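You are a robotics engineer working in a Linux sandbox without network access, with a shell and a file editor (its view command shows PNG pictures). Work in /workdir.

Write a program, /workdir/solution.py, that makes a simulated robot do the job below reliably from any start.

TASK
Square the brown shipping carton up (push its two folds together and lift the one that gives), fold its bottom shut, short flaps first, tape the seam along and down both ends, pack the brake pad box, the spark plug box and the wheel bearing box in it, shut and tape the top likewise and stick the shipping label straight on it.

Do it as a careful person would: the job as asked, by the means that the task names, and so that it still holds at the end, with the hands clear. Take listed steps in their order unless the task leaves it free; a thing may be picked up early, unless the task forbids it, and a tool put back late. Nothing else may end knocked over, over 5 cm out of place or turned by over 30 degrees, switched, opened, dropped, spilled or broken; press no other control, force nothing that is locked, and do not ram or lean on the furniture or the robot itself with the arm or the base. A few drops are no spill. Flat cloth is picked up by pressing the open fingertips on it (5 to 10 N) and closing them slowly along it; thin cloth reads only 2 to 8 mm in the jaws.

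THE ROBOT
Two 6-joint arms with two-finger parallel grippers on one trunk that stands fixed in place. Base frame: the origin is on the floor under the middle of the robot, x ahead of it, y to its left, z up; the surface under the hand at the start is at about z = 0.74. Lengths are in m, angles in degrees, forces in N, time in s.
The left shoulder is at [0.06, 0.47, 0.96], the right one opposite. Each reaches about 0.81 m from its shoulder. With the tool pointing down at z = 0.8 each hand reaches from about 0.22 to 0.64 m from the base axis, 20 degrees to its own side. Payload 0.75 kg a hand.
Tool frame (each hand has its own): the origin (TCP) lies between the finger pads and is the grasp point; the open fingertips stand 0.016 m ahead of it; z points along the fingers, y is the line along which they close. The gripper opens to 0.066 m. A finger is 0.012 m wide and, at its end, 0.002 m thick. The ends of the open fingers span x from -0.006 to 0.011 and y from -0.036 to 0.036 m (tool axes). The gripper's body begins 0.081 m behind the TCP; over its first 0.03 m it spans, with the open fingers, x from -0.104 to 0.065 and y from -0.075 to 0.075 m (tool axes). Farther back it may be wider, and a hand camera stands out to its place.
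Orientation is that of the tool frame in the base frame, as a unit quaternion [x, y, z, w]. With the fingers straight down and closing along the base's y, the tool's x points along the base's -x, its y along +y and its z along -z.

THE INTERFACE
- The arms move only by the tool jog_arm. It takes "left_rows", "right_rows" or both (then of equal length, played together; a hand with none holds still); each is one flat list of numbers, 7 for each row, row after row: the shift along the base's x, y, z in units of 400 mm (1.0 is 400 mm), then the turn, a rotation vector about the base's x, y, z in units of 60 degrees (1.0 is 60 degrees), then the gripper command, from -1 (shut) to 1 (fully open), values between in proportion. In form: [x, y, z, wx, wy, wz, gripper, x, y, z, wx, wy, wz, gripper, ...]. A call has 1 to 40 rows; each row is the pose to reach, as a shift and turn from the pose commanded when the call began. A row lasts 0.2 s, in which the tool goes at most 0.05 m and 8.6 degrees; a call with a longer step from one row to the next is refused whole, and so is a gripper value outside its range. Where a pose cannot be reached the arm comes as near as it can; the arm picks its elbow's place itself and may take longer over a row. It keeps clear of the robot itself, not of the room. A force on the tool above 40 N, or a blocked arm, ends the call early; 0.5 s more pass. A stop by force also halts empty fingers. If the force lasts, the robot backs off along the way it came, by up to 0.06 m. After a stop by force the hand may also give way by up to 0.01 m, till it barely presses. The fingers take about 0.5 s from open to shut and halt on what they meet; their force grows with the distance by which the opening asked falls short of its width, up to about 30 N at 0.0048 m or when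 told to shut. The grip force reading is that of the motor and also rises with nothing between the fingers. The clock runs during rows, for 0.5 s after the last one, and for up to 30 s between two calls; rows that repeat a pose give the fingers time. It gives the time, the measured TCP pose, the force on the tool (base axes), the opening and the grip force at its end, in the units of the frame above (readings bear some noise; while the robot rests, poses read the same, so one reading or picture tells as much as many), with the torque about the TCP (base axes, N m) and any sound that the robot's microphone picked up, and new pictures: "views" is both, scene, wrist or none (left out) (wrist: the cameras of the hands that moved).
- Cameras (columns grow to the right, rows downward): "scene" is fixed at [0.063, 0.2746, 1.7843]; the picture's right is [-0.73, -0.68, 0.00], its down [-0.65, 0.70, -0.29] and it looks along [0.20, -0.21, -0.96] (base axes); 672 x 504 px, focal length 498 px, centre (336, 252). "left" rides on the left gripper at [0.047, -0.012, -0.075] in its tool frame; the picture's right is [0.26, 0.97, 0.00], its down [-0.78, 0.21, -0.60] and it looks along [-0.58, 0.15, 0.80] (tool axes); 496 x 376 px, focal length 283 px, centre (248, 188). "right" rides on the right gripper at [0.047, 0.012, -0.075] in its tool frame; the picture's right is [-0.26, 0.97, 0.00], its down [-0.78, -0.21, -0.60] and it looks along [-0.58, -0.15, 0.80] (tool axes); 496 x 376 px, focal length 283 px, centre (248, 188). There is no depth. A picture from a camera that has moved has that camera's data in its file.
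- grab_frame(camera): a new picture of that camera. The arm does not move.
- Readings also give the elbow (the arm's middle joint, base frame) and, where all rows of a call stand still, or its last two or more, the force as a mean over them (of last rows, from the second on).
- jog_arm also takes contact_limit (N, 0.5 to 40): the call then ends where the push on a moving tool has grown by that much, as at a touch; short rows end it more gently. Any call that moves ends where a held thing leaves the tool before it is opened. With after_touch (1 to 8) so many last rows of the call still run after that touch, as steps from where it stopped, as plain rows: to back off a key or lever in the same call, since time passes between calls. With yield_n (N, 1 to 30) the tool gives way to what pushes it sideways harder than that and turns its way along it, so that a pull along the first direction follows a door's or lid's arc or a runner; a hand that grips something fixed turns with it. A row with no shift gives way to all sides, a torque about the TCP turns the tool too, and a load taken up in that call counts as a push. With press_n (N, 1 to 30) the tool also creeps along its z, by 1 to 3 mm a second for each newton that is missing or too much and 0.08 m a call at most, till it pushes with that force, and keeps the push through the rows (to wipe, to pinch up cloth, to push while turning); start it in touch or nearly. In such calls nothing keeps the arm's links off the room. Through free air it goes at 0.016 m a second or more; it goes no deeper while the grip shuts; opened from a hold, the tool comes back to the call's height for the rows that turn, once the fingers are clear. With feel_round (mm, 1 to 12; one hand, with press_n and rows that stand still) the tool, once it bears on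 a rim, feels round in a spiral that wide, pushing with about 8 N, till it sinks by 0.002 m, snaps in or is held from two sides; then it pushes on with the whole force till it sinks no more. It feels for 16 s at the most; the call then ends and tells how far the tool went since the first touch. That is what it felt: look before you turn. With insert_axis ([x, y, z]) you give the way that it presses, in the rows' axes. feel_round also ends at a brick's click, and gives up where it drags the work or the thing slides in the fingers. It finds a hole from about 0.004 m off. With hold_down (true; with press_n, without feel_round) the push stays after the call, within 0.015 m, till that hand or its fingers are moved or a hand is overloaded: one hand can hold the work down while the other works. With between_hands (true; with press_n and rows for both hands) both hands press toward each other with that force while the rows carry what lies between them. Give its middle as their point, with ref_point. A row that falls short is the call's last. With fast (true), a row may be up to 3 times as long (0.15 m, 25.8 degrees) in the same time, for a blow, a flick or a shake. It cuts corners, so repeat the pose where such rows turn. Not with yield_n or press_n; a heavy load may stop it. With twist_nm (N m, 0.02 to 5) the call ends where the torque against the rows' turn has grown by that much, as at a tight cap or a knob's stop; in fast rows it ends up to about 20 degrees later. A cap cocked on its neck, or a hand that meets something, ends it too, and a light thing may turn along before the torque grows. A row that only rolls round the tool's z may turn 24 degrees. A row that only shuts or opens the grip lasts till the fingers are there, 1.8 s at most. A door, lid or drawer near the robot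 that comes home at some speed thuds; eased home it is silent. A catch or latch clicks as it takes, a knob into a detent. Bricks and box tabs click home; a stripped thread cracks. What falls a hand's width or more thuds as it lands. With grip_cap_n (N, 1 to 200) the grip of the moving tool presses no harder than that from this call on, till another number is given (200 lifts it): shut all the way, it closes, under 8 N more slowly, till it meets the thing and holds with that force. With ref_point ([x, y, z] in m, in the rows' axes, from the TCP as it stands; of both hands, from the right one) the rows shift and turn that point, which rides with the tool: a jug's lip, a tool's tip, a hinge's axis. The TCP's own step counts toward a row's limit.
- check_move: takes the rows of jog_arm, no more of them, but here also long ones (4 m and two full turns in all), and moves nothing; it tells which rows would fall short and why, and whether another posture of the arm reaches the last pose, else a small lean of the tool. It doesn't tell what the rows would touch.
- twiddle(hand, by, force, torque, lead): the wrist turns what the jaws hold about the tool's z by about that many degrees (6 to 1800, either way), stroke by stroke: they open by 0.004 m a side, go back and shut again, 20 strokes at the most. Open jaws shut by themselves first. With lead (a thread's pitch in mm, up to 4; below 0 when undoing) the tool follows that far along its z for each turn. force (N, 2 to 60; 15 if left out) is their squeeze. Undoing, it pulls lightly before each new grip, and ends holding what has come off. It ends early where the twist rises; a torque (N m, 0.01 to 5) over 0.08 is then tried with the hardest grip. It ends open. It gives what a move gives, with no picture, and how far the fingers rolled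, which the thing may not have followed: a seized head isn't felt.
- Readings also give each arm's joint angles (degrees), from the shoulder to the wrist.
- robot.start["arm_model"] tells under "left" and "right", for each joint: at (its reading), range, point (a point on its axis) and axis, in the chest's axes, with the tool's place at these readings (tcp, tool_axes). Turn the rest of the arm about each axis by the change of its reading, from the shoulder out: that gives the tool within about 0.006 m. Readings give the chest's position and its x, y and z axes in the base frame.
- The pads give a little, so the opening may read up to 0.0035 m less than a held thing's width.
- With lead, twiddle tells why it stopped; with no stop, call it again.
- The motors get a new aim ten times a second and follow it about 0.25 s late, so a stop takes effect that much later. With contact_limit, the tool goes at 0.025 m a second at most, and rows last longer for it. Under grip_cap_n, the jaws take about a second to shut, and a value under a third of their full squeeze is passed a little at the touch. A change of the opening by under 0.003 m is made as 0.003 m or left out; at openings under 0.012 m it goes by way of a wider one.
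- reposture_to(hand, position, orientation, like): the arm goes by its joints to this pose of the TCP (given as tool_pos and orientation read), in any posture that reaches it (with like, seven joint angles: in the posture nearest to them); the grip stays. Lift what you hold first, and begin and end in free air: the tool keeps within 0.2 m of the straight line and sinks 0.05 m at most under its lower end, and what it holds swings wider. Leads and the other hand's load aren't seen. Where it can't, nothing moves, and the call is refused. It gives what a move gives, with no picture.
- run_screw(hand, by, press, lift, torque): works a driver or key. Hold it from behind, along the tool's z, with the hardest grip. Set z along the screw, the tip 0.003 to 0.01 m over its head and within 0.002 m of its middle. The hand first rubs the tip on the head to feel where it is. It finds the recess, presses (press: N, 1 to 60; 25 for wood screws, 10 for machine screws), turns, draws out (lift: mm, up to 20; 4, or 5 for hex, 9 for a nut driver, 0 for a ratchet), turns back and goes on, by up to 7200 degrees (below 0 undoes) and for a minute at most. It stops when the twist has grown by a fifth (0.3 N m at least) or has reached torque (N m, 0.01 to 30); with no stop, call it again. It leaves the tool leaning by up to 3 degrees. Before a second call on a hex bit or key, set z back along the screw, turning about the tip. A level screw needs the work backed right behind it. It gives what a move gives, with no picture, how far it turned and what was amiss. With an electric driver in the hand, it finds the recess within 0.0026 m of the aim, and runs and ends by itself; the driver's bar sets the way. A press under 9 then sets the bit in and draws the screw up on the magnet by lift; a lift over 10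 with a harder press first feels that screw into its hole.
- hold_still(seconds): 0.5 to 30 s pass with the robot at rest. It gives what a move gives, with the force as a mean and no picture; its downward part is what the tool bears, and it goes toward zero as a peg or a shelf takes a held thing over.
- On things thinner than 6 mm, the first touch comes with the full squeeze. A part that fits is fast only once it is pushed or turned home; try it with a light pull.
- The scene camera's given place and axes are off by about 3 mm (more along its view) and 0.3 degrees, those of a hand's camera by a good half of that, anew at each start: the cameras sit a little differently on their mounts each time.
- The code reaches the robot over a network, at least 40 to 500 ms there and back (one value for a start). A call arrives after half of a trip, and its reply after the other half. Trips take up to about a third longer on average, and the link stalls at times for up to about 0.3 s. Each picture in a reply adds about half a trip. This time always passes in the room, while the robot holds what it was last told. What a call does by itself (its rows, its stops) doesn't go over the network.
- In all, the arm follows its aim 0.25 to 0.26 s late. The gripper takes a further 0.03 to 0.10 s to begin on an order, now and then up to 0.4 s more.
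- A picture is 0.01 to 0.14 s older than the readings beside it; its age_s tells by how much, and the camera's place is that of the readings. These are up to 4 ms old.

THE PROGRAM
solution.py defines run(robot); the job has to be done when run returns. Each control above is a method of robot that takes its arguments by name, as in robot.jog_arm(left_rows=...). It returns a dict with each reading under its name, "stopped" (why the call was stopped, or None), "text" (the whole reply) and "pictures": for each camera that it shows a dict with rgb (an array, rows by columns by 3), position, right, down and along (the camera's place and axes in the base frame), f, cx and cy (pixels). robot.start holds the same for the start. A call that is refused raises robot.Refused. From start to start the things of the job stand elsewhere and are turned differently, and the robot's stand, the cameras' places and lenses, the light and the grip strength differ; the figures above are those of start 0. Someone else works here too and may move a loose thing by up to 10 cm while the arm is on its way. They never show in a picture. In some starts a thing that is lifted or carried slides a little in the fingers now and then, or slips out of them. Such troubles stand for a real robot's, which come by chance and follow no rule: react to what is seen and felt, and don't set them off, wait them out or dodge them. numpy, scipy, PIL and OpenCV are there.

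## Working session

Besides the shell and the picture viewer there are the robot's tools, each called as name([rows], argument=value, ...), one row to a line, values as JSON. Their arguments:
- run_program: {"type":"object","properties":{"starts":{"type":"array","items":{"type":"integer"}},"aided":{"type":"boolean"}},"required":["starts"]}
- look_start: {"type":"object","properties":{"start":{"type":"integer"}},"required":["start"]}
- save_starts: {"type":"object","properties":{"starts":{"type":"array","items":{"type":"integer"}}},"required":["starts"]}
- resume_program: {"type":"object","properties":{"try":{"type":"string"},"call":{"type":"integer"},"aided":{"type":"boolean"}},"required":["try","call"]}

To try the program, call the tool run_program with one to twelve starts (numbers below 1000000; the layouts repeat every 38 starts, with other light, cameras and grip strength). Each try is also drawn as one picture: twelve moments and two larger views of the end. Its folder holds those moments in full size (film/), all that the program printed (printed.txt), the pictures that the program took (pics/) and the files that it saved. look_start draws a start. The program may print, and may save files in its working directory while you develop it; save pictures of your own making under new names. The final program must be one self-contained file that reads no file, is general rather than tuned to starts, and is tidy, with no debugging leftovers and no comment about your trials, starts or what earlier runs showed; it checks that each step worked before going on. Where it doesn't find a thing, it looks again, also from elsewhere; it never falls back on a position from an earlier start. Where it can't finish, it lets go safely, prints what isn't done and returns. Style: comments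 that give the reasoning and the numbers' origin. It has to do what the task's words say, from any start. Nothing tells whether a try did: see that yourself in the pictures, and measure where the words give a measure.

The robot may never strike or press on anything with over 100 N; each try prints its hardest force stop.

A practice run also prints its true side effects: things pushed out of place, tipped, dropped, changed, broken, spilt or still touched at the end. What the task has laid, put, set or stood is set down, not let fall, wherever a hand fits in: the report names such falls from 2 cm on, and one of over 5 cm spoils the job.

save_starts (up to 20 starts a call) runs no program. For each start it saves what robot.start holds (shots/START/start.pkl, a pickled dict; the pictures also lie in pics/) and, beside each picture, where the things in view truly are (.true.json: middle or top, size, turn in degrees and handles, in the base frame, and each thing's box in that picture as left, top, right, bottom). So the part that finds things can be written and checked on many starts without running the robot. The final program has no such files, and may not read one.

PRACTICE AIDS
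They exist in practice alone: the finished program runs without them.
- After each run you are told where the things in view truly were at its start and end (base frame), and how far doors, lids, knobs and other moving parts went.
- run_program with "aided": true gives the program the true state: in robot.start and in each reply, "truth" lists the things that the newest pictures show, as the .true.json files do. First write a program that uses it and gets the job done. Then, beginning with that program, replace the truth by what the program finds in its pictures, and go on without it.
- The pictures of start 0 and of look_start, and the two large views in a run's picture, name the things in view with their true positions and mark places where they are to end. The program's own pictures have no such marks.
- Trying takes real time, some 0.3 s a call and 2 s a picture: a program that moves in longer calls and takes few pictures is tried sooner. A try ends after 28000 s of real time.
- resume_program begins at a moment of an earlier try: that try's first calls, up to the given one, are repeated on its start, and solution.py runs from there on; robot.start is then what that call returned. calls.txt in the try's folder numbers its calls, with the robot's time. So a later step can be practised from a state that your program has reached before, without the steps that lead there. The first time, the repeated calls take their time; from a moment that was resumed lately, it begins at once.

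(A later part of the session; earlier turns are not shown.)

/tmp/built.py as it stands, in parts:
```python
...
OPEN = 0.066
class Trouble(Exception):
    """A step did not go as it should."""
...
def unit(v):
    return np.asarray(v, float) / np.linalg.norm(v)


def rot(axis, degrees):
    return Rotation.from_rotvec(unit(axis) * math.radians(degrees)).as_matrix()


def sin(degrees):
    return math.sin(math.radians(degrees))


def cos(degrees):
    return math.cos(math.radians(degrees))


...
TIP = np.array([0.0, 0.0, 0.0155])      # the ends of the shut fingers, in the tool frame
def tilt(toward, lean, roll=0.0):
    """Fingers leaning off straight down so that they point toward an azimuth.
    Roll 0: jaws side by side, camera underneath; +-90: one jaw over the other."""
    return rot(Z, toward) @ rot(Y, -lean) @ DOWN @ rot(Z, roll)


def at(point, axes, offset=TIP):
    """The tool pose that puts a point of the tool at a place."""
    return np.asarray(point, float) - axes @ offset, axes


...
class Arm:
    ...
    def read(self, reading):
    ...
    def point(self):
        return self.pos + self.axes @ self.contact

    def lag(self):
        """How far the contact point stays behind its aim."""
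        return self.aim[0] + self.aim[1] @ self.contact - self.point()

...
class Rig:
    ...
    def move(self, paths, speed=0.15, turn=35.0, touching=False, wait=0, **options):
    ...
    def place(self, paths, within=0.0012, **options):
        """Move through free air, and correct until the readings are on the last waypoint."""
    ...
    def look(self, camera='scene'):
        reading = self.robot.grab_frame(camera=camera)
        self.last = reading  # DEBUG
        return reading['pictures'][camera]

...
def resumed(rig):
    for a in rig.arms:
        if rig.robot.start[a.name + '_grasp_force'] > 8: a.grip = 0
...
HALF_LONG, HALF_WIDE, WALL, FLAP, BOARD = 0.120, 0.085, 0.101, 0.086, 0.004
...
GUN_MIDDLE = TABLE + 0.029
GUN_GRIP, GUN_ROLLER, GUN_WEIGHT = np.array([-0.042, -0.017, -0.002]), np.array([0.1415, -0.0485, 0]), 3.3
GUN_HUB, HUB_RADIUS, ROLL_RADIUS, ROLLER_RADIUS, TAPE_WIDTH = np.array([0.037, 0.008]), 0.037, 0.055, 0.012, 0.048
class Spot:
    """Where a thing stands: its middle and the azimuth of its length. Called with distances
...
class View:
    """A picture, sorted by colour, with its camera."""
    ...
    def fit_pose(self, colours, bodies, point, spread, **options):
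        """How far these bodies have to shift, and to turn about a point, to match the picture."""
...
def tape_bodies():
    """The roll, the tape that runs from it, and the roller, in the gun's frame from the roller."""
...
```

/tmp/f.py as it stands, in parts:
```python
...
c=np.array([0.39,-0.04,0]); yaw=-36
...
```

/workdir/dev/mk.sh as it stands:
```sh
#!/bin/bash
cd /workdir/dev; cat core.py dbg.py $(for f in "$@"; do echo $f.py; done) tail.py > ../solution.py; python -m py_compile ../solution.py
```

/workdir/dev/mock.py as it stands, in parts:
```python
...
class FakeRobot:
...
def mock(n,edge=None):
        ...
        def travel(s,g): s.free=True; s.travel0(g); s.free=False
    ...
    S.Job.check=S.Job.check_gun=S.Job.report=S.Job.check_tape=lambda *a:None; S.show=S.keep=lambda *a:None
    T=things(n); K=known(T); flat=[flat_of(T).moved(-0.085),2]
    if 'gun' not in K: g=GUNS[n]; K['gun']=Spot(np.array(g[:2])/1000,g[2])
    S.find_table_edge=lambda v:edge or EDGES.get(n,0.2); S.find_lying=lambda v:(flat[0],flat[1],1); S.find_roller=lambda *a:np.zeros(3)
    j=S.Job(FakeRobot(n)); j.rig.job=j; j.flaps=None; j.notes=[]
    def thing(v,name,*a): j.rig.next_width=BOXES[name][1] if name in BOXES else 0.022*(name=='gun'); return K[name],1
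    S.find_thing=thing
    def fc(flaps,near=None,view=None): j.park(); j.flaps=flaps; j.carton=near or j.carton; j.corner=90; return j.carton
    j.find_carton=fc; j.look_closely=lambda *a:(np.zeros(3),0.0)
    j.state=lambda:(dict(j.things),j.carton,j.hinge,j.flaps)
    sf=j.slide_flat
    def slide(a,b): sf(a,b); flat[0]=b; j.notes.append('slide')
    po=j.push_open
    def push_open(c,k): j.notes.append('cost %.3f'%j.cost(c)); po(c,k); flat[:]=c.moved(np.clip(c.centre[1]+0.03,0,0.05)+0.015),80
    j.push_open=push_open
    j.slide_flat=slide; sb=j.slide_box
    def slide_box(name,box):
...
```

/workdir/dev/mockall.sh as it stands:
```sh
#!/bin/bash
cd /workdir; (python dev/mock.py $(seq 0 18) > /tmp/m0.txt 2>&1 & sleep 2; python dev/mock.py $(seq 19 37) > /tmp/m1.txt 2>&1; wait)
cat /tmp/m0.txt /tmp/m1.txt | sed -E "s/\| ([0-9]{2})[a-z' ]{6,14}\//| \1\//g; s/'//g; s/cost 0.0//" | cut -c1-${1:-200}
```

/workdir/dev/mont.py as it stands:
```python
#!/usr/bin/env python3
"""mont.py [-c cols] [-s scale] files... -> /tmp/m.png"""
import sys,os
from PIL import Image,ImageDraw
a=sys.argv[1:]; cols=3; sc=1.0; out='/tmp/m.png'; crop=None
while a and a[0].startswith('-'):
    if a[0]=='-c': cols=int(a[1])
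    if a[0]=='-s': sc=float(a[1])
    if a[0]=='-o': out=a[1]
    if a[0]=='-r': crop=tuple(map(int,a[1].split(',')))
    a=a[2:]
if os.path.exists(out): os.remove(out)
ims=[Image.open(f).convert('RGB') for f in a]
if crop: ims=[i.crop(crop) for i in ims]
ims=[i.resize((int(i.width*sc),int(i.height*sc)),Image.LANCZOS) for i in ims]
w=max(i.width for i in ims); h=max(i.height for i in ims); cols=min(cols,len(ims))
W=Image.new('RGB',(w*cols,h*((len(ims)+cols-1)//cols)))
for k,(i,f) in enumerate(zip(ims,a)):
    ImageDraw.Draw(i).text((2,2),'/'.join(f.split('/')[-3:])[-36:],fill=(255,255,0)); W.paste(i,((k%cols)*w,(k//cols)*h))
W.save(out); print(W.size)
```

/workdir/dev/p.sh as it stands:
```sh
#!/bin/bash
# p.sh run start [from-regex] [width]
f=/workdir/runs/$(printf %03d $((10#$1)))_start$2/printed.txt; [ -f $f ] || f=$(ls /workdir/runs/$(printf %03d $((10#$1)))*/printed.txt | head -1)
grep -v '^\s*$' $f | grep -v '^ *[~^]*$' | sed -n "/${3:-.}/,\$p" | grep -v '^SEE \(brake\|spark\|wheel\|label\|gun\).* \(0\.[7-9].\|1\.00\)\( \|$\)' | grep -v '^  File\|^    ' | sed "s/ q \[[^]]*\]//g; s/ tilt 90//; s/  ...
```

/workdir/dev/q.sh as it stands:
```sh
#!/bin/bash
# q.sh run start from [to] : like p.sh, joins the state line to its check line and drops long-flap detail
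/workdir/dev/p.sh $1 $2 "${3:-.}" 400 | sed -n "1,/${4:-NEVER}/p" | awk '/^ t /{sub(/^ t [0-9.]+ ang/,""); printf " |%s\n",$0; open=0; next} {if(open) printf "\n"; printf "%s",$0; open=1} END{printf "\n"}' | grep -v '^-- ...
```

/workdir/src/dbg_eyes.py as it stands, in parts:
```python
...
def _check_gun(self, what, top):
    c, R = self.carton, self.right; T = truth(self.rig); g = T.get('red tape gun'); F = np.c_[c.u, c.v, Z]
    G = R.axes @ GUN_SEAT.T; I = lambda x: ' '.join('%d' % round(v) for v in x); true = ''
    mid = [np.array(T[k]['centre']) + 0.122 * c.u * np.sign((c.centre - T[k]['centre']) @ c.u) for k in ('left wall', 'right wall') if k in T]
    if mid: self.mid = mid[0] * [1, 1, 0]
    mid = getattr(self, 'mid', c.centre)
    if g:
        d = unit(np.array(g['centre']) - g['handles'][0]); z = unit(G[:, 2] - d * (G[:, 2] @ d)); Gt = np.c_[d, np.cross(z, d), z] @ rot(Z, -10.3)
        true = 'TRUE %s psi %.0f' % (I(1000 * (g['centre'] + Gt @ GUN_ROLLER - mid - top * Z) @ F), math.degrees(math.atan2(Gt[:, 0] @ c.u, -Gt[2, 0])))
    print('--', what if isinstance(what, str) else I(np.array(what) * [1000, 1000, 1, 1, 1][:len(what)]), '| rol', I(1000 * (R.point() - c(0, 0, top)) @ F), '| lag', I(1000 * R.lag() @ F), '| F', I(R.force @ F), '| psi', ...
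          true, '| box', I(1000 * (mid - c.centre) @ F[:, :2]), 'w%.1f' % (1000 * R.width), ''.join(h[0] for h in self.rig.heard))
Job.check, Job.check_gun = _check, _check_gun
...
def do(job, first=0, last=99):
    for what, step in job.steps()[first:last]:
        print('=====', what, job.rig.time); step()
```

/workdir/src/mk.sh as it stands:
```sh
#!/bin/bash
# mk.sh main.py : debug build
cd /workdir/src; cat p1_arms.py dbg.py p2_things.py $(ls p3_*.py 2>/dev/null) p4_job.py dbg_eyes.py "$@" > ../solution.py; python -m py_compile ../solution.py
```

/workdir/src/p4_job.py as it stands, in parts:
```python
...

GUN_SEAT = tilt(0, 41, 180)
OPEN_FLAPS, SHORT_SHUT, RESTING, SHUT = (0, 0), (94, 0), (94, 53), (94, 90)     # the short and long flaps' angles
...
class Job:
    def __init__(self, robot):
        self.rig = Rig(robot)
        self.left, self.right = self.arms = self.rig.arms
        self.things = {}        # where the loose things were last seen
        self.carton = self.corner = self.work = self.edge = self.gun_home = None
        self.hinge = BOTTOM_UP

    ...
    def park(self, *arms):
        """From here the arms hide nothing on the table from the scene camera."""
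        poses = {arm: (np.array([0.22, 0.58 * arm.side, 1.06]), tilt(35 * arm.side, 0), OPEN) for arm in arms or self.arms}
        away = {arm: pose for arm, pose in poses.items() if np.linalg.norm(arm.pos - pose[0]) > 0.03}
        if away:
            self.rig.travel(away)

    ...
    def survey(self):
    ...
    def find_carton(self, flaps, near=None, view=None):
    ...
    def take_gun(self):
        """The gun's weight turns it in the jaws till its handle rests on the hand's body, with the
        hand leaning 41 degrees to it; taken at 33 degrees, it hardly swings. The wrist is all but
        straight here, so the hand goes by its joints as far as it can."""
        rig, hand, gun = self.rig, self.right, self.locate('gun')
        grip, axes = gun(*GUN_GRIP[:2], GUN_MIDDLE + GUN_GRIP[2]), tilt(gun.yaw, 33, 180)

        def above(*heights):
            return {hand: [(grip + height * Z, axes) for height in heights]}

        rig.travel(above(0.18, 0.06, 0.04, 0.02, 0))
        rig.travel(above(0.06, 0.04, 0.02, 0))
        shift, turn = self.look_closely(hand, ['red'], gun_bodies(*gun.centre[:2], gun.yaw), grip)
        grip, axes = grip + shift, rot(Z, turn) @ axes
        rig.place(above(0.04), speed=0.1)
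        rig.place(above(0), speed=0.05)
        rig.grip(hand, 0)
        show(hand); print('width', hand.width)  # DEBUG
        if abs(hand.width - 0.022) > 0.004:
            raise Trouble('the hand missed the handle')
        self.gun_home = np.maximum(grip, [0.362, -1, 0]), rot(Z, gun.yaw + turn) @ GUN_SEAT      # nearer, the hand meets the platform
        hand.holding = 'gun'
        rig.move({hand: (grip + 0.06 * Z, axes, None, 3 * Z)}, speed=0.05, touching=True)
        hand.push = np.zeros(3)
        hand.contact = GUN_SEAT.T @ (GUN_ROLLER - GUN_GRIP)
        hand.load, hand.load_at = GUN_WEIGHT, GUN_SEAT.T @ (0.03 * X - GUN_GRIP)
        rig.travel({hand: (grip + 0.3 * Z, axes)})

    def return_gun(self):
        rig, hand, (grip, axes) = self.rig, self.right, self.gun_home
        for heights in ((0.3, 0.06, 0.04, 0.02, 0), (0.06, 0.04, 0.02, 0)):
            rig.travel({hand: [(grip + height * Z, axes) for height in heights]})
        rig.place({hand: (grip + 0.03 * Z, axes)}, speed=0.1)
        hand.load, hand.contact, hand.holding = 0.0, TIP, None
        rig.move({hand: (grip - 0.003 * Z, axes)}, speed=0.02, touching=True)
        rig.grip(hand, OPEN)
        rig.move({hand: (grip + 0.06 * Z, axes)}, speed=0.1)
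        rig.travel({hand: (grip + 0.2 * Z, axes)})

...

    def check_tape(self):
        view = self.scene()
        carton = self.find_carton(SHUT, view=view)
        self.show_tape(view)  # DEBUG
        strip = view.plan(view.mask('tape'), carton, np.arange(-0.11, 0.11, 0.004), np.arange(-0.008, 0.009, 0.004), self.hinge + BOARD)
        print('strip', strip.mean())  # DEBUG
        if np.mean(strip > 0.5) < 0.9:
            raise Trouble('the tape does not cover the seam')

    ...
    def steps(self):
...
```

View /tmp/m.png

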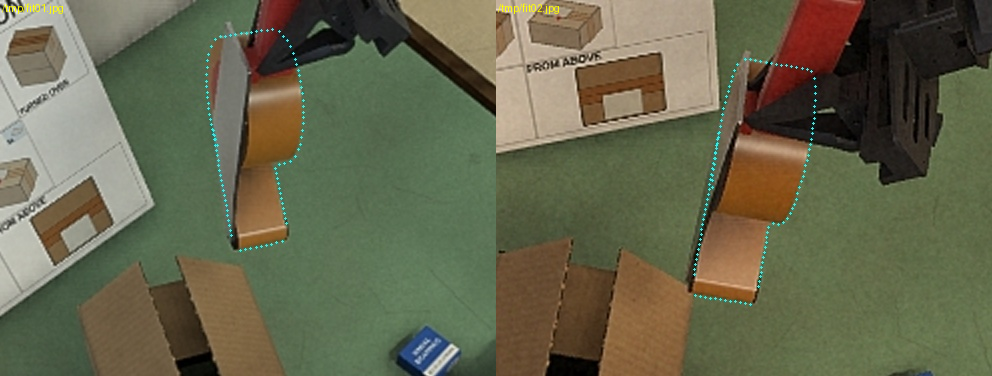

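```bash
cd /workdir; python - <<'EOF'
p='src/p4_job.py'; s=open(p).read()
a=s.index('    def return_gun('); b=s.index('    def check_tape(')
new='''    def measure_gun(self, roller, axes):
        """The gun's roller and axes are meant to be so. The scene camera tells how it truly sits in the hand."""
        hand = self.right
        shift, turn, share = View(self.rig.look()).fit_pose(['tape', 'card', 'yellow'], [roller + body @ axes.T for body in tape_bodies()],
                                                            roller, (0.02, 0.02, 0.003, 8, 2, 2), hidden=-axes[:, 2])
        swing = turn @ axes[:, 1]       # about the line of the jaws, the one way that it can turn in them
        if share < 0.45 or abs(swing) > 16:
            raise Trouble('the gun does not sit in the hand as it should')
        self.seat = rot(Y, -swing) @ GUN_SEAT
        hand.contact = hand.axes.T @ (roller + shift - hand.pos)

    def return_gun(self):
        rig, hand, grip, axes = self.rig, self.right, self.gun_home(0, 0, GUN_MIDDLE + GUN_GRIP[2]), rot(Z, self.gun_home.yaw) @ self.seat
        for heights in ((0.3, 0.06, 0.04, 0.02, 0), (0.06, 0.04, 0.02, 0)):
            rig.travel({hand: [(grip + height * Z, axes) for height in heights]})
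        rig.place({hand: (grip + 0.03 * Z, axes)}, speed=0.1)
        hand.load, hand.contact, hand.holding = 0.0, TIP, None
        rig.move({hand: (grip - 0.003 * Z, axes)}, speed=0.02, touching=True)
        rig.grip(hand, OPEN)
        rig.move({hand: (grip + 0.06 * Z, axes)}, speed=0.1)
        rig.travel({hand: (grip + 0.2 * Z, axes)})

    def tape_seam(self):
        """Up the far wall, along the seam and down the near wall, while the left hand holds the flaps
        down. The tape takes hold from about 5 N on a wall and 9 N on the springy top. It is heard
        to rip off the roll every 20 mm, and to snap when it is cut."""
        carton, rig, left, right = self.find_carton(RESTING), self.rig, self.left, self.right
        top, end = self.hinge + BOARD, HALF_LONG + BOARD + ROLLER_RADIUS
        upright = np.c_[-Z, carton.u, -carton.v]
        off = np.zeros(3)       # what to add to the roller's place to get the arm's aim

        def astride(height, newtons=0):
            return (*at(carton(-0.03 - height / 2, 0, top + height), tilt(carton.yaw, 38), TIP + 0.004 * X), OPEN, -newtons * Z)

        def beside(height, newtons=0):
            return (*at(carton(-0.03, 0.058, top + height), tilt(carton.yaw - 50, 45), TIP + 0.004 * X), 0.0, -newtons * Z)

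        def roller(along, height, rake, forward=0, down=0, across=0.0):
            """Rake: how far the handle leans ahead of the roller, from upright."""
            return (*at(carton(along, across, top + height) + off, upright @ rot(Z, rake) @ self.seat, right.contact), None,
                    forward * carton.u - down * Z)

        def roll(*steps, speed=0.03, wait=0):
            rig.heard.clear()
            rig.move({right: [roller(*s) for s in steps]}, speed=speed, turn=15, touching=True, wait=wait)
            self.check_gun(steps[-1], top)  # DEBUG
            return rig.heard

        def feel(direction):
            off[:] -= direction * (right.lag() @ direction)

        self.take_gun()
        hover = roller(0.085, 0.085, 0, across=-0.11)       # beside the carton, the tape shows against the table
        rig.travel({right: [hover, roller(end, 0, 0), roller(0, 0, 20), roller(-end, -0.07, 56)]})
        rig.place({right: hover})
        self.check_gun('hover', top)  # DEBUG
        self.measure_gun(carton(0.085, -0.11, top + 0.085), upright)
        rig.travel({left: astride(0.12)})
        rig.place({left: astride(0.055)}, speed=0.1)
        rig.move({left: [astride(0.035, 1), astride(0, 12), astride(0, 18)]}, speed=0.03, touching=True)
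        # The camera can't tell the roller's height, so it is set down beside the seam.
        rig.place({right: roller(0.085, 0.04, 0, across=-0.075)}, speed=0.1)
        for height in np.arange(0.024, -0.016, -0.004):
            rig.move({right: roller(0.085, height, 0, across=-0.075)}, speed=0.03, touching=True)
            if right.lag()[2] < -0.004:
                break
        off[2] = right.point()[2] - top - ROLLER_RADIUS
        self.check_gun('touch %.0f' % (1000 * off[2]), top)  # DEBUG
        rig.move({right: [roller(0.085, 0.035, 0, across=-0.075), roller(end + 0.04, 0.03, 10)]}, speed=0.1)
        rig.place({right: roller(end + 0.035, -0.058, 0)})
        # The gun must never move back, or it tears the tape off; so take up the joints' slack first.
        roll((end + 0.02, -0.05, 0))
        for newtons in (3, 4.5, 6, 7.5, 9):
            if 'rip' in roll((end, -0.052 + 0.0015 * newtons, 0, -newtons), speed=0.02, wait=2):
                break
        else:
            print('the tape does not take hold')
        newtons = np.clip(newtons + 1, 6, 8)
        roll((end, -0.008, 0, -newtons))
        on_wall = right.point() @ carton.u
        for height in np.arange(0.002, 0.04, 0.007):       # till the roller runs on to the top
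            roll((end, height, 0, -newtons))
            if right.point() @ carton.u < on_wall - 0.012:
                break
        roll((end - 0.012, height + 0.002, 3, -3), (end - 0.022, 0.010, 5, -3, 8), (0.085, 0.008, 10, -3, 9))
        feel(Z)
        roll((0.055, 0.008, 14, -3, 10))
        rig.move({left: [astride(0), astride(0.045)]}, speed=0.05)
        rig.move({left: [beside(0.045), beside(0.002)]}, speed=0.06)
        rig.move({left: beside(0, 16)}, touching=True)
        # Trailing the hand, the roller keeps its line; the steep rake for the near wall comes as late as it can.
        roll((0.015, 0.008, 24, -2, 10), (-0.04, 0.008, 28, -1, 10))
        feel(Z)
        roll((-0.085, 0.008, 32, -1, 10), (-0.097, 0.008, 48, -1, 10))
        on_top = right.point()[2]
        for along in np.arange(-0.105, -0.18, -0.008):     # till it runs off the top
            roll((along, 0.008, 50, -1, 9))
            if right.point()[2] < on_top - 0.012:
                break
        feel(carton.u)
        roll((along, -0.018, 55, 1, 1))
        roll((along, -0.018, 56, 8, 1))
        # Brought upright, the gun sets its blade on the tape, 25 mm behind the roller.
        for height, rake in ((-0.035, 56), (-0.05, 56), (-0.06, 56), (-0.07, 56), (-0.07, 48), (-0.07, 40), (-0.07, 30)):
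            if 'snap' in roll((along, height, rake, 8, 1)):
                break
        roll((along, height, rake), (along - 0.03, height, 35))
        rig.move({right: roller(along - 0.03, 0.04, 30)}, speed=0.06)
        rig.move({left: [beside(0), beside(0.08)]}, speed=0.06)
        rig.move({right: roller(-end, 0.08, 20)})
        self.park(left)
        self.return_gun()
        self.check_tape()

'''
s=s[:a]+new+s[b:]
s=s.replace('''        self.gun_home = np.maximum(grip, [0.362, -1, 0]), rot(Z, gun.yaw + turn) @ GUN_SEAT      # nearer, the hand meets the platform
        hand.holding = 'gun'
''','''        self.gun_home = self.gun_home or Spot(np.maximum(grip[:2], [0.362, -1]), gun.yaw + turn)      # nearer, the hand meets the platform
        hand.holding, self.seat = 'gun', GUN_SEAT
''')
s=s.replace("self.carton = self.corner = self.work = self.edge = self.gun_home = None","self.carton = self.corner = self.work = self.edge = self.gun_home = self.seat = None")
s=s.replace("GUN_SEAT = tilt(0, 41, 180)","GUN_SEAT = tilt(0, 44, 180)").replace("hand leaning 41 degrees to it","hand leaning some 44 degrees to it")
open(p,'w').write(s)
p='src/dbg_eyes.py'; s=open(p).read()
s=s.replace("G = R.axes @ GUN_SEAT.T;","G = R.axes @ self.seat.T;")
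s=s.replace("z = unit(G[:, 2] - d * (G[:, 2] @ d));","z = G[:, 2] * [1, 1, 0]; z = unit(z) * sin(g.get('tilt', 90)) + Z * cos(g.get('tilt', 90)); z = unit(z - d * (z @ d));")
s=s.replace("true = 'TRUE %s psi %.0f' % (I(1000 * (g['centre'] + Gt @ GUN_ROLLER - mid - top * Z) @ F), math.degrees(math.atan2(Gt[:, 0] @ c.u, -Gt[2, 0])))","true = 'TRUE %s psi %.0f hv %.0f t%d' % (I(1000 * (g['centre'] + Gt @ GUN_ROLLER - mid - top * Z) @ F), math.degrees(math.atan2(Gt[:, 0] @ c.u, -Gt[2, 0])), 1000 * (g['handles'][0] - mid) @ c.v, g.get('tilt', 0))")
s=s.replace("""'| lag', I(1000 * R.lag() @ F), '| F', I(R.force @ F), '| psi', round(math.degrees(math.atan2(G[:, 0] @ c.u, -G[2, 0]))),
          true, '| box', I(1000 * (mid - c.centre) @ F[:, :2]), 'w%.1f' % (1000 * R.width),""","""'| F', I(R.force @ F), '|',
          true, ('box ' + I(1000 * (mid - c.centre) @ F[:, :2])) * isinstance(what, str),""")
open(p,'w').write(s)
p='dev/mock.py'; s=open(p).read()
s=s.replace("j.find_carton=fc;","j.find_carton=fc; j.measure_gun=lambda *a:None;")
open(p,'w').write(s)
EOF
cat > /tmp/main.py <<'EOF'

@guarded
def run(robot):
    j = Job(robot); resumed(j.rig); j.survey(); j.carton=j.work; RESTING_=RESTING
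    globals()['RESTING']=SHUT
    j.tape_seam()
    globals()['RESTING']=RESTING_
    do(j,5)
EOF
src/mk.sh /tmp/main.py; tail -2 runs/081_start7/calls.txt
```

```text
224 540.0 s jog_arm
225 540.3 s grab_frame
```

resume_program(try="081_start7", call=225, aided=true)

```text
start 7: the program ran to its end; ended at 814 s after 130 calls; force stops 1, the hardest at 40 N; side effects: none; picture: runs/082_start7/film.png
truly, at the start (base frame, m): brown shipping carton middle [0.458, 0.055, 0.742], turned -90.0 degrees; brake pad box middle [0.442, 0.303, 0.755], turned 40.0 degrees; brown shipping carton inside top [0.413, 0.055, 0.828], turned -90.0 degrees; spark plug box middle [0.332, 0.224, 0.752], turned 38.0 degrees; wheel bearing box middle [0.323, -0.34, 0.752], turned -84.0 degrees; shipping label middle [0.543, 0.305, 0.815], turned -90.0 degrees; brown shipping carton back bottom flap middle [0.364, -0.115, 0.752], turned to 0.0 degrees (shut 90.0, open 0.0); brown shipping carton back wall middle [0.458, -0.115, 0.752], turned to 178.0 degrees (shut 90.0, open 0.0); brown shipping carton front bottom flap middle [0.364, 0.055, 0.742], turned to 0.0 degrees (shut 90.0, open 0.0); brown shipping carton left bottom flap middle [0.368, 0.09, 0.749], turned to 0.0 degrees (shut 90.0, open 0.0); brown shipping carton left wall middle [0.458, 0.09, 0.749], turned to 2.0 degrees (shut 90.0, open 0.0); brown shipping carton back top flap middle [0.552, -0.115, 0.752], turned to 0.0 degrees (shut 90.0, open 0.0); label feeder middle [0.569, 0.305, 0.777], turned -90.0 degrees; brown shipping carton left top flap middle [0.548, 0.09, 0.749], turned to 0.0 degrees (shut 90.0, open 0.0); brown shipping carton front top flap middle [0.552, 0.055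, 0.742], turned to 0.0 degrees (shut 90.0, open 0.0); red tape gun middle [0.482, -0.381, 0.769], turned 10.0 degrees
truly, at the end (base frame, m): brown shipping carton middle [0.313, -0.07, 0.876], turned -19.0 degrees; brake pad box middle [0.442, 0.303, 0.755], turned 40.0 degrees; brown shipping carton inside top [0.342, 0.011, 0.921], turned -19.0 degrees; spark plug box middle [0.332, 0.224, 0.752], turned 38.0 degrees; wheel bearing box middle [0.323, -0.34, 0.752], turned -84.0 degrees; shipping label middle [0.543, 0.305, 0.815], turned -90.0 degrees; brown shipping carton back wall middle [0.377, 0.091, 0.876], turned to 92.3 degrees (shut 90.0, open 0.0); brown shipping carton back bottom flap middle [0.363, 0.05, 0.927], turned to 90.2 degrees (shut 90.0, open 0.0); brown shipping carton front bottom flap middle [0.327, -0.03, 0.928], turned to 89.5 degrees (shut 90.0, open 0.0); brown shipping carton right bottom flap middle [0.42, -0.014, 0.923], turned to 89.9 degrees (shut 90.0, open 0.0); brown shipping carton left bottom flap middle [0.27, 0.035, 0.92], turned to 94.3 degrees (shut 90.0, open 0.0); brown shipping carton right wall middle [0.46, -0.03, 0.876], turned to 87.7 degrees (shut 90.0, open 0.0); brown shipping carton left wall middle [0.23, 0.051, 0.876], turned to 87.7 degrees (shut 90.0, open 0.0); brown shipping carton left top flap middle [0.231, 0.051, 0.787], turned to 0.7 degrees (shut 90.0, open 0.0); label feeder middle [0.569, 0.305, 0.777], turned -90.0 degrees; red tape gun middle [0.498, -0.39, 0.769], turned 12.0 degrees
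truly, parts that move: brown shipping carton back bottom flap turns from 90 (shut) to 0 (open) degrees: 0 at the start, -1.8 to 90.3 on the way, 90.2 at the end; brown shipping carton back wall turns from 90 (shut) to 0 (open) degrees: 178 at the start, 45 to 178 on the way, 92.3 at the end; brown shipping carton front bottom flap turns from 90 (shut) to 0 (open) degrees: 0 at the start, -3.3 to 89.6 on the way, 89.5 at the end; brown shipping carton left bottom flap turns from 90 (shut) to 0 (open) degrees: 0 at the start, 0 to 156.1 on the way, 94.3 at the end; brown shipping carton left wall turns from 90 (shut) to 0 (open) degrees: 2 at the start, 2 to 135 on the way, 87.7 at the end; brown shipping carton back top flap turns from 90 (shut) to 0 (open) degrees: 0 at the start, -0.4 to 1 on the way, -0 at the end; brown shipping carton left top flap turns from 90 (shut) to 0 (open) degrees: 0 at the start, 0 to 0.8 on the way, 0.7 at the end; brown shipping carton front top flap turns from 90 (shut) to 0 (open) degrees: 0 at the start, 0 to 3.6 on the way, 1.8 at the end
```

```bash
cd /workdir; dev/q.sh 82 7
```

```text
SEE spark (.3251,.2222,40.3) .61 err -7 -2 2 
SEE carton (.3474,-.0026,-21.7) .80 corner 87
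close [0. 15. -9.] [.3 .5 2.5] .69
CLIP 2 r [148 5 28] [91 3 85]
CLIP 1 r [148 5 28] [98 3 77]
CLIP 4 r [155 7 20] [128 6 47]
 r [-1 0 0] F [2 0 2]
width .0219
CLIP 2 r [96 3 79] [123 2 52]
-- hover | rol 85 -112 85 | F 4 5 -1 | TRUE 78 -107 91 psi -2 hv -137 t97 box 5 5 
close [-6. 4. -0.] [9.3 3. 3. ] .65
-- touch -7 | rol 87 -71 5 | F 5 7 4 | TRUE 81 -66 9 psi -1 hv -67 t90 box 10 -1 
-- 156 -50 0 | rol 154 0 -63 | F 10 13 0 | TRUE 150 3 -60 psi -2 hv 9 t89 
-- 136 -48 0 -3 | rol 138 0 -60 | F 12 11 -2 | TRUE 139 4 -58 psi -0 hv 8 t89 
-- 136 -45 0 -4 | rol 131 1 -58 | F 2 -4 -6 | TRUE 140 6 -58 psi 2 hv 9 t88 
-- 136 -43 0 -6 | rol 125 3 -56 | F 1 -7 -8 | TRUE 140 6 -57 psi 4 hv 12 t88 
-- 136 -41 0 -8 | rol 123 4 -53 | F 0 -9 -9 | TRUE 139 6 -53 psi 4 hv 13 t87 r
-- 136 -8 0 -8 | rol 118 9 -12 | F -1 -12 -11 | TRUE 141 1 -11 psi 6 hv 15 t84 r
-- 136 2 0 -8 | rol 118 14 -12 | F 12 10 0 | TRUE 139 4 -11 psi 5 hv 18 t84 
-- 136 9 0 -8 | rol 113 22 2 | F 12 12 3 | TRUE 93 18 9 psi 1 hv 25 t87 r
-- 136 16 0 -8 | rol 83 31 8 | F 3 4 -3 | TRUE 90 15 10 psi 0 hv 25 t87 
-- 85 8 10 -3 9 | rol 72 10 8 | F 5 7 12 | TRUE 64 2 9 psi 7 hv 10 t88 rr
-- 55 8 14 -3 10 | rol 41 9 10 | F 3 6 10 | TRUE 33 2 10 psi 11 hv 9 t88 rr
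-- -40 8 28 -1 10 | rol -38 6 9 | F 3 -2 6 | TRUE -29 -10 10 psi 31 hv 17 t82 rrr
-- -97 8 48 -1 10 | rol -99 4 5 | F 4 -3 3 | TRUE -85 -13 12 psi 52 hv 27 t80 rr
-- -105 8 50 -1 9 | rol -108 3 5 | F 2 -1 4 | TRUE -94 -11 11 psi 53 hv 26 t81 
-- -113 8 50 -1 9 | rol -115 3 5 | F 6 -6 1 | TRUE -101 -13 12 psi 54 hv 27 t80 
-- -121 8 50 -1 9 | rol -122 3 5 | F 6 -5 2 | TRUE -109 -13 12 psi 54 hv 27 t80 r
-- -129 8 50 -1 9 | rol -133 4 4 | F 6 -4 1 | TRUE -120 -9 10 psi 53 hv 28 t81 
-- -137 8 50 -1 9 | rol -155 -7 -16 | F 5 -8 -7 | TRUE -164 -19 -28 psi 43 hv 22 t82 
-- -137 -18 55 1 1 | rol -153 2 -19 | F 2 -3 -3 | TRUE -161 -11 -33 psi 48 hv 26 t84 
-- -137 -18 56 8 1 | rol -126 2 -16 | F 2 -4 -4 | TRUE -136 -11 -33 psi 50 hv 35 t84 
-- -137 -35 56 8 1 | rol -125 2 -33 | F -2 0 -1 | TRUE -137 -13 -52 psi 50 hv 35 t84 
-- -137 -50 56 8 1 | rol -125 3 -48 | F -2 1 -1 | TRUE -137 -14 -68 psi 49 hv 35 t84 
-- -137 -60 56 8 1 | rol -126 1 -59 | F -2 0 -2 | TRUE -136 -16 -76 psi 50 hv 35 t84 
-- -137 -70 56 8 1 | rol -125 2 -68 | F -2 1 -1 | TRUE -136 -16 -86 psi 50 hv 34 t83 
-- -137 -70 48 8 1 | rol -131 2 -72 | F -10 10 -3 | TRUE -146 -16 -88 psi 42 hv 32 t83 
-- -137 -70 40 8 1 | rol -137 4 -69 | F -11 9 -2 | TRUE -155 -15 -84 psi 34 hv 29 t83 
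-- -137 -70 30 8 1 | rol -143 6 -64 | F -11 7 2 | TRUE -170 -14 -76 psi 22 hv 28 t83 
-- -167 -70 35 | rol -187 1 -70 | F 5 -9 -6 | TRUE -212 -21 -82 psi 25 hv 24 t83 s
SEE carton (.3500,-.0128,-22.1) .80 corner 87
strip .97364426
===== turn the carton over 771.4
SEE carton (.3501,-.0127,-22.1) .80 corner 86.9
-- clamped l [2 3 -2] F [2 10 2] r [1 -2 0] F [-5 -10 2] | 87.7 [.318, -.096, .876] -22 {backB 90, frontB 90, leftB 95, rightB 90} 
-- turned l [9 7 -6] F [0 5 6] r [-1 -3 -8] F [-3 -7 6] | 87.7 [.331, -.082, .876] -9 {backB 90, frontB 90, leftB 95, rightB 90} 
-- quarter l [-1 0 -1] F [4 -2 -5] r [-6 -1 -19] F [3 2 9] | 87.7 [.329, -.099, .876] -9 tilt 83 {backB 90, frontB 90, leftB 95, rightB 90} 
-- clamped l [3 4 0] F [1 10 2] r [4 -4 -1] F [-5 -10 3] | 87.7 [.366, -.093, .879] -6 tilt 91 {backB 90, frontB 90, leftB 95, rightB 90} 
CLIP 6 r [162 70 -202] [152 68 -172]
REMARK 813.6 [stopped in row 24 (right hand): the force on the tool passed its limit at 40 N (the readings are from after the stop); the commanded pose is now the measure
<run_path>.Halted: stopped in row 24 (right hand): the force on the tool passed its limit at 40 N (the readings are from after the stop); the commanded pose is now the me
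```

```bash
cd /workdir; ls runs/082_start7/*.jpg | tail -3 | tr '\n' ' '; ls runs/082_start7/pics/*scene.png | tail -7 | tr '\n' ' '; python dev/mont.py -c 3 -s 1.2 -r 170,60,500,330 $(ls runs/082_start7/pics/*scene.png | tail -5 | head -3)
```

```text
runs/082_start7/fit04.jpg runs/082_start7/fit05.jpg runs/082_start7/fit06.jpg runs/082_start7/pics/362_scene.png runs/082_start7/pics/378_scene.png runs/082_start7/pics/379_scene.png runs/082_start7/pics/386_scene.png runs/082_start7/pics/388_scene.png runs/082_start7/pics/390_scene.png runs/082_start7/pics/394_scene.png (1188, 324)
```

View /tmp/m.png

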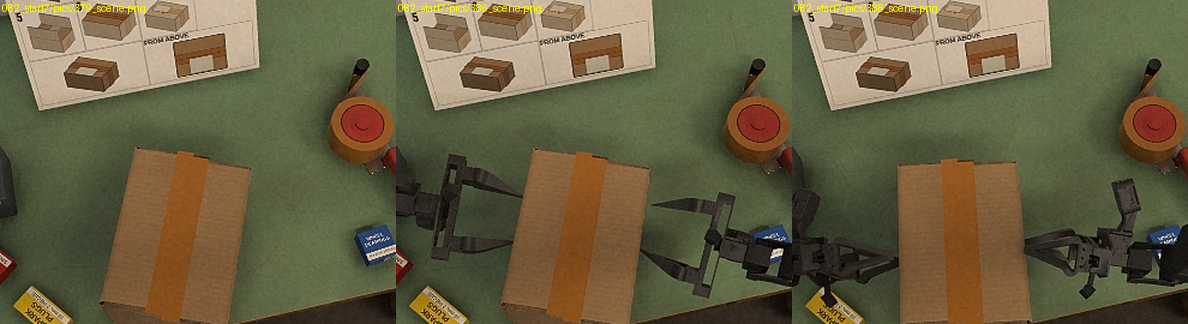

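```bash
cd /workdir; wc -l src/*.py; cat src/mk.sh
```

```text
   38 src/dbg.py
   46 src/dbg_eyes.py
  377 src/p1_arms.py
  105 src/p2_things.py
  262 src/p3_eyes.py
  658 src/p4_job.py
 1486 total
#!/bin/bash
# mk.sh main.py : debug build
cd /workdir/src; cat p1_arms.py dbg.py p2_things.py $(ls p3_*.py 2>/dev/null) p4_job.py dbg_eyes.py "$@" > ../solution.py; python -m py_compile ../solution.py
```

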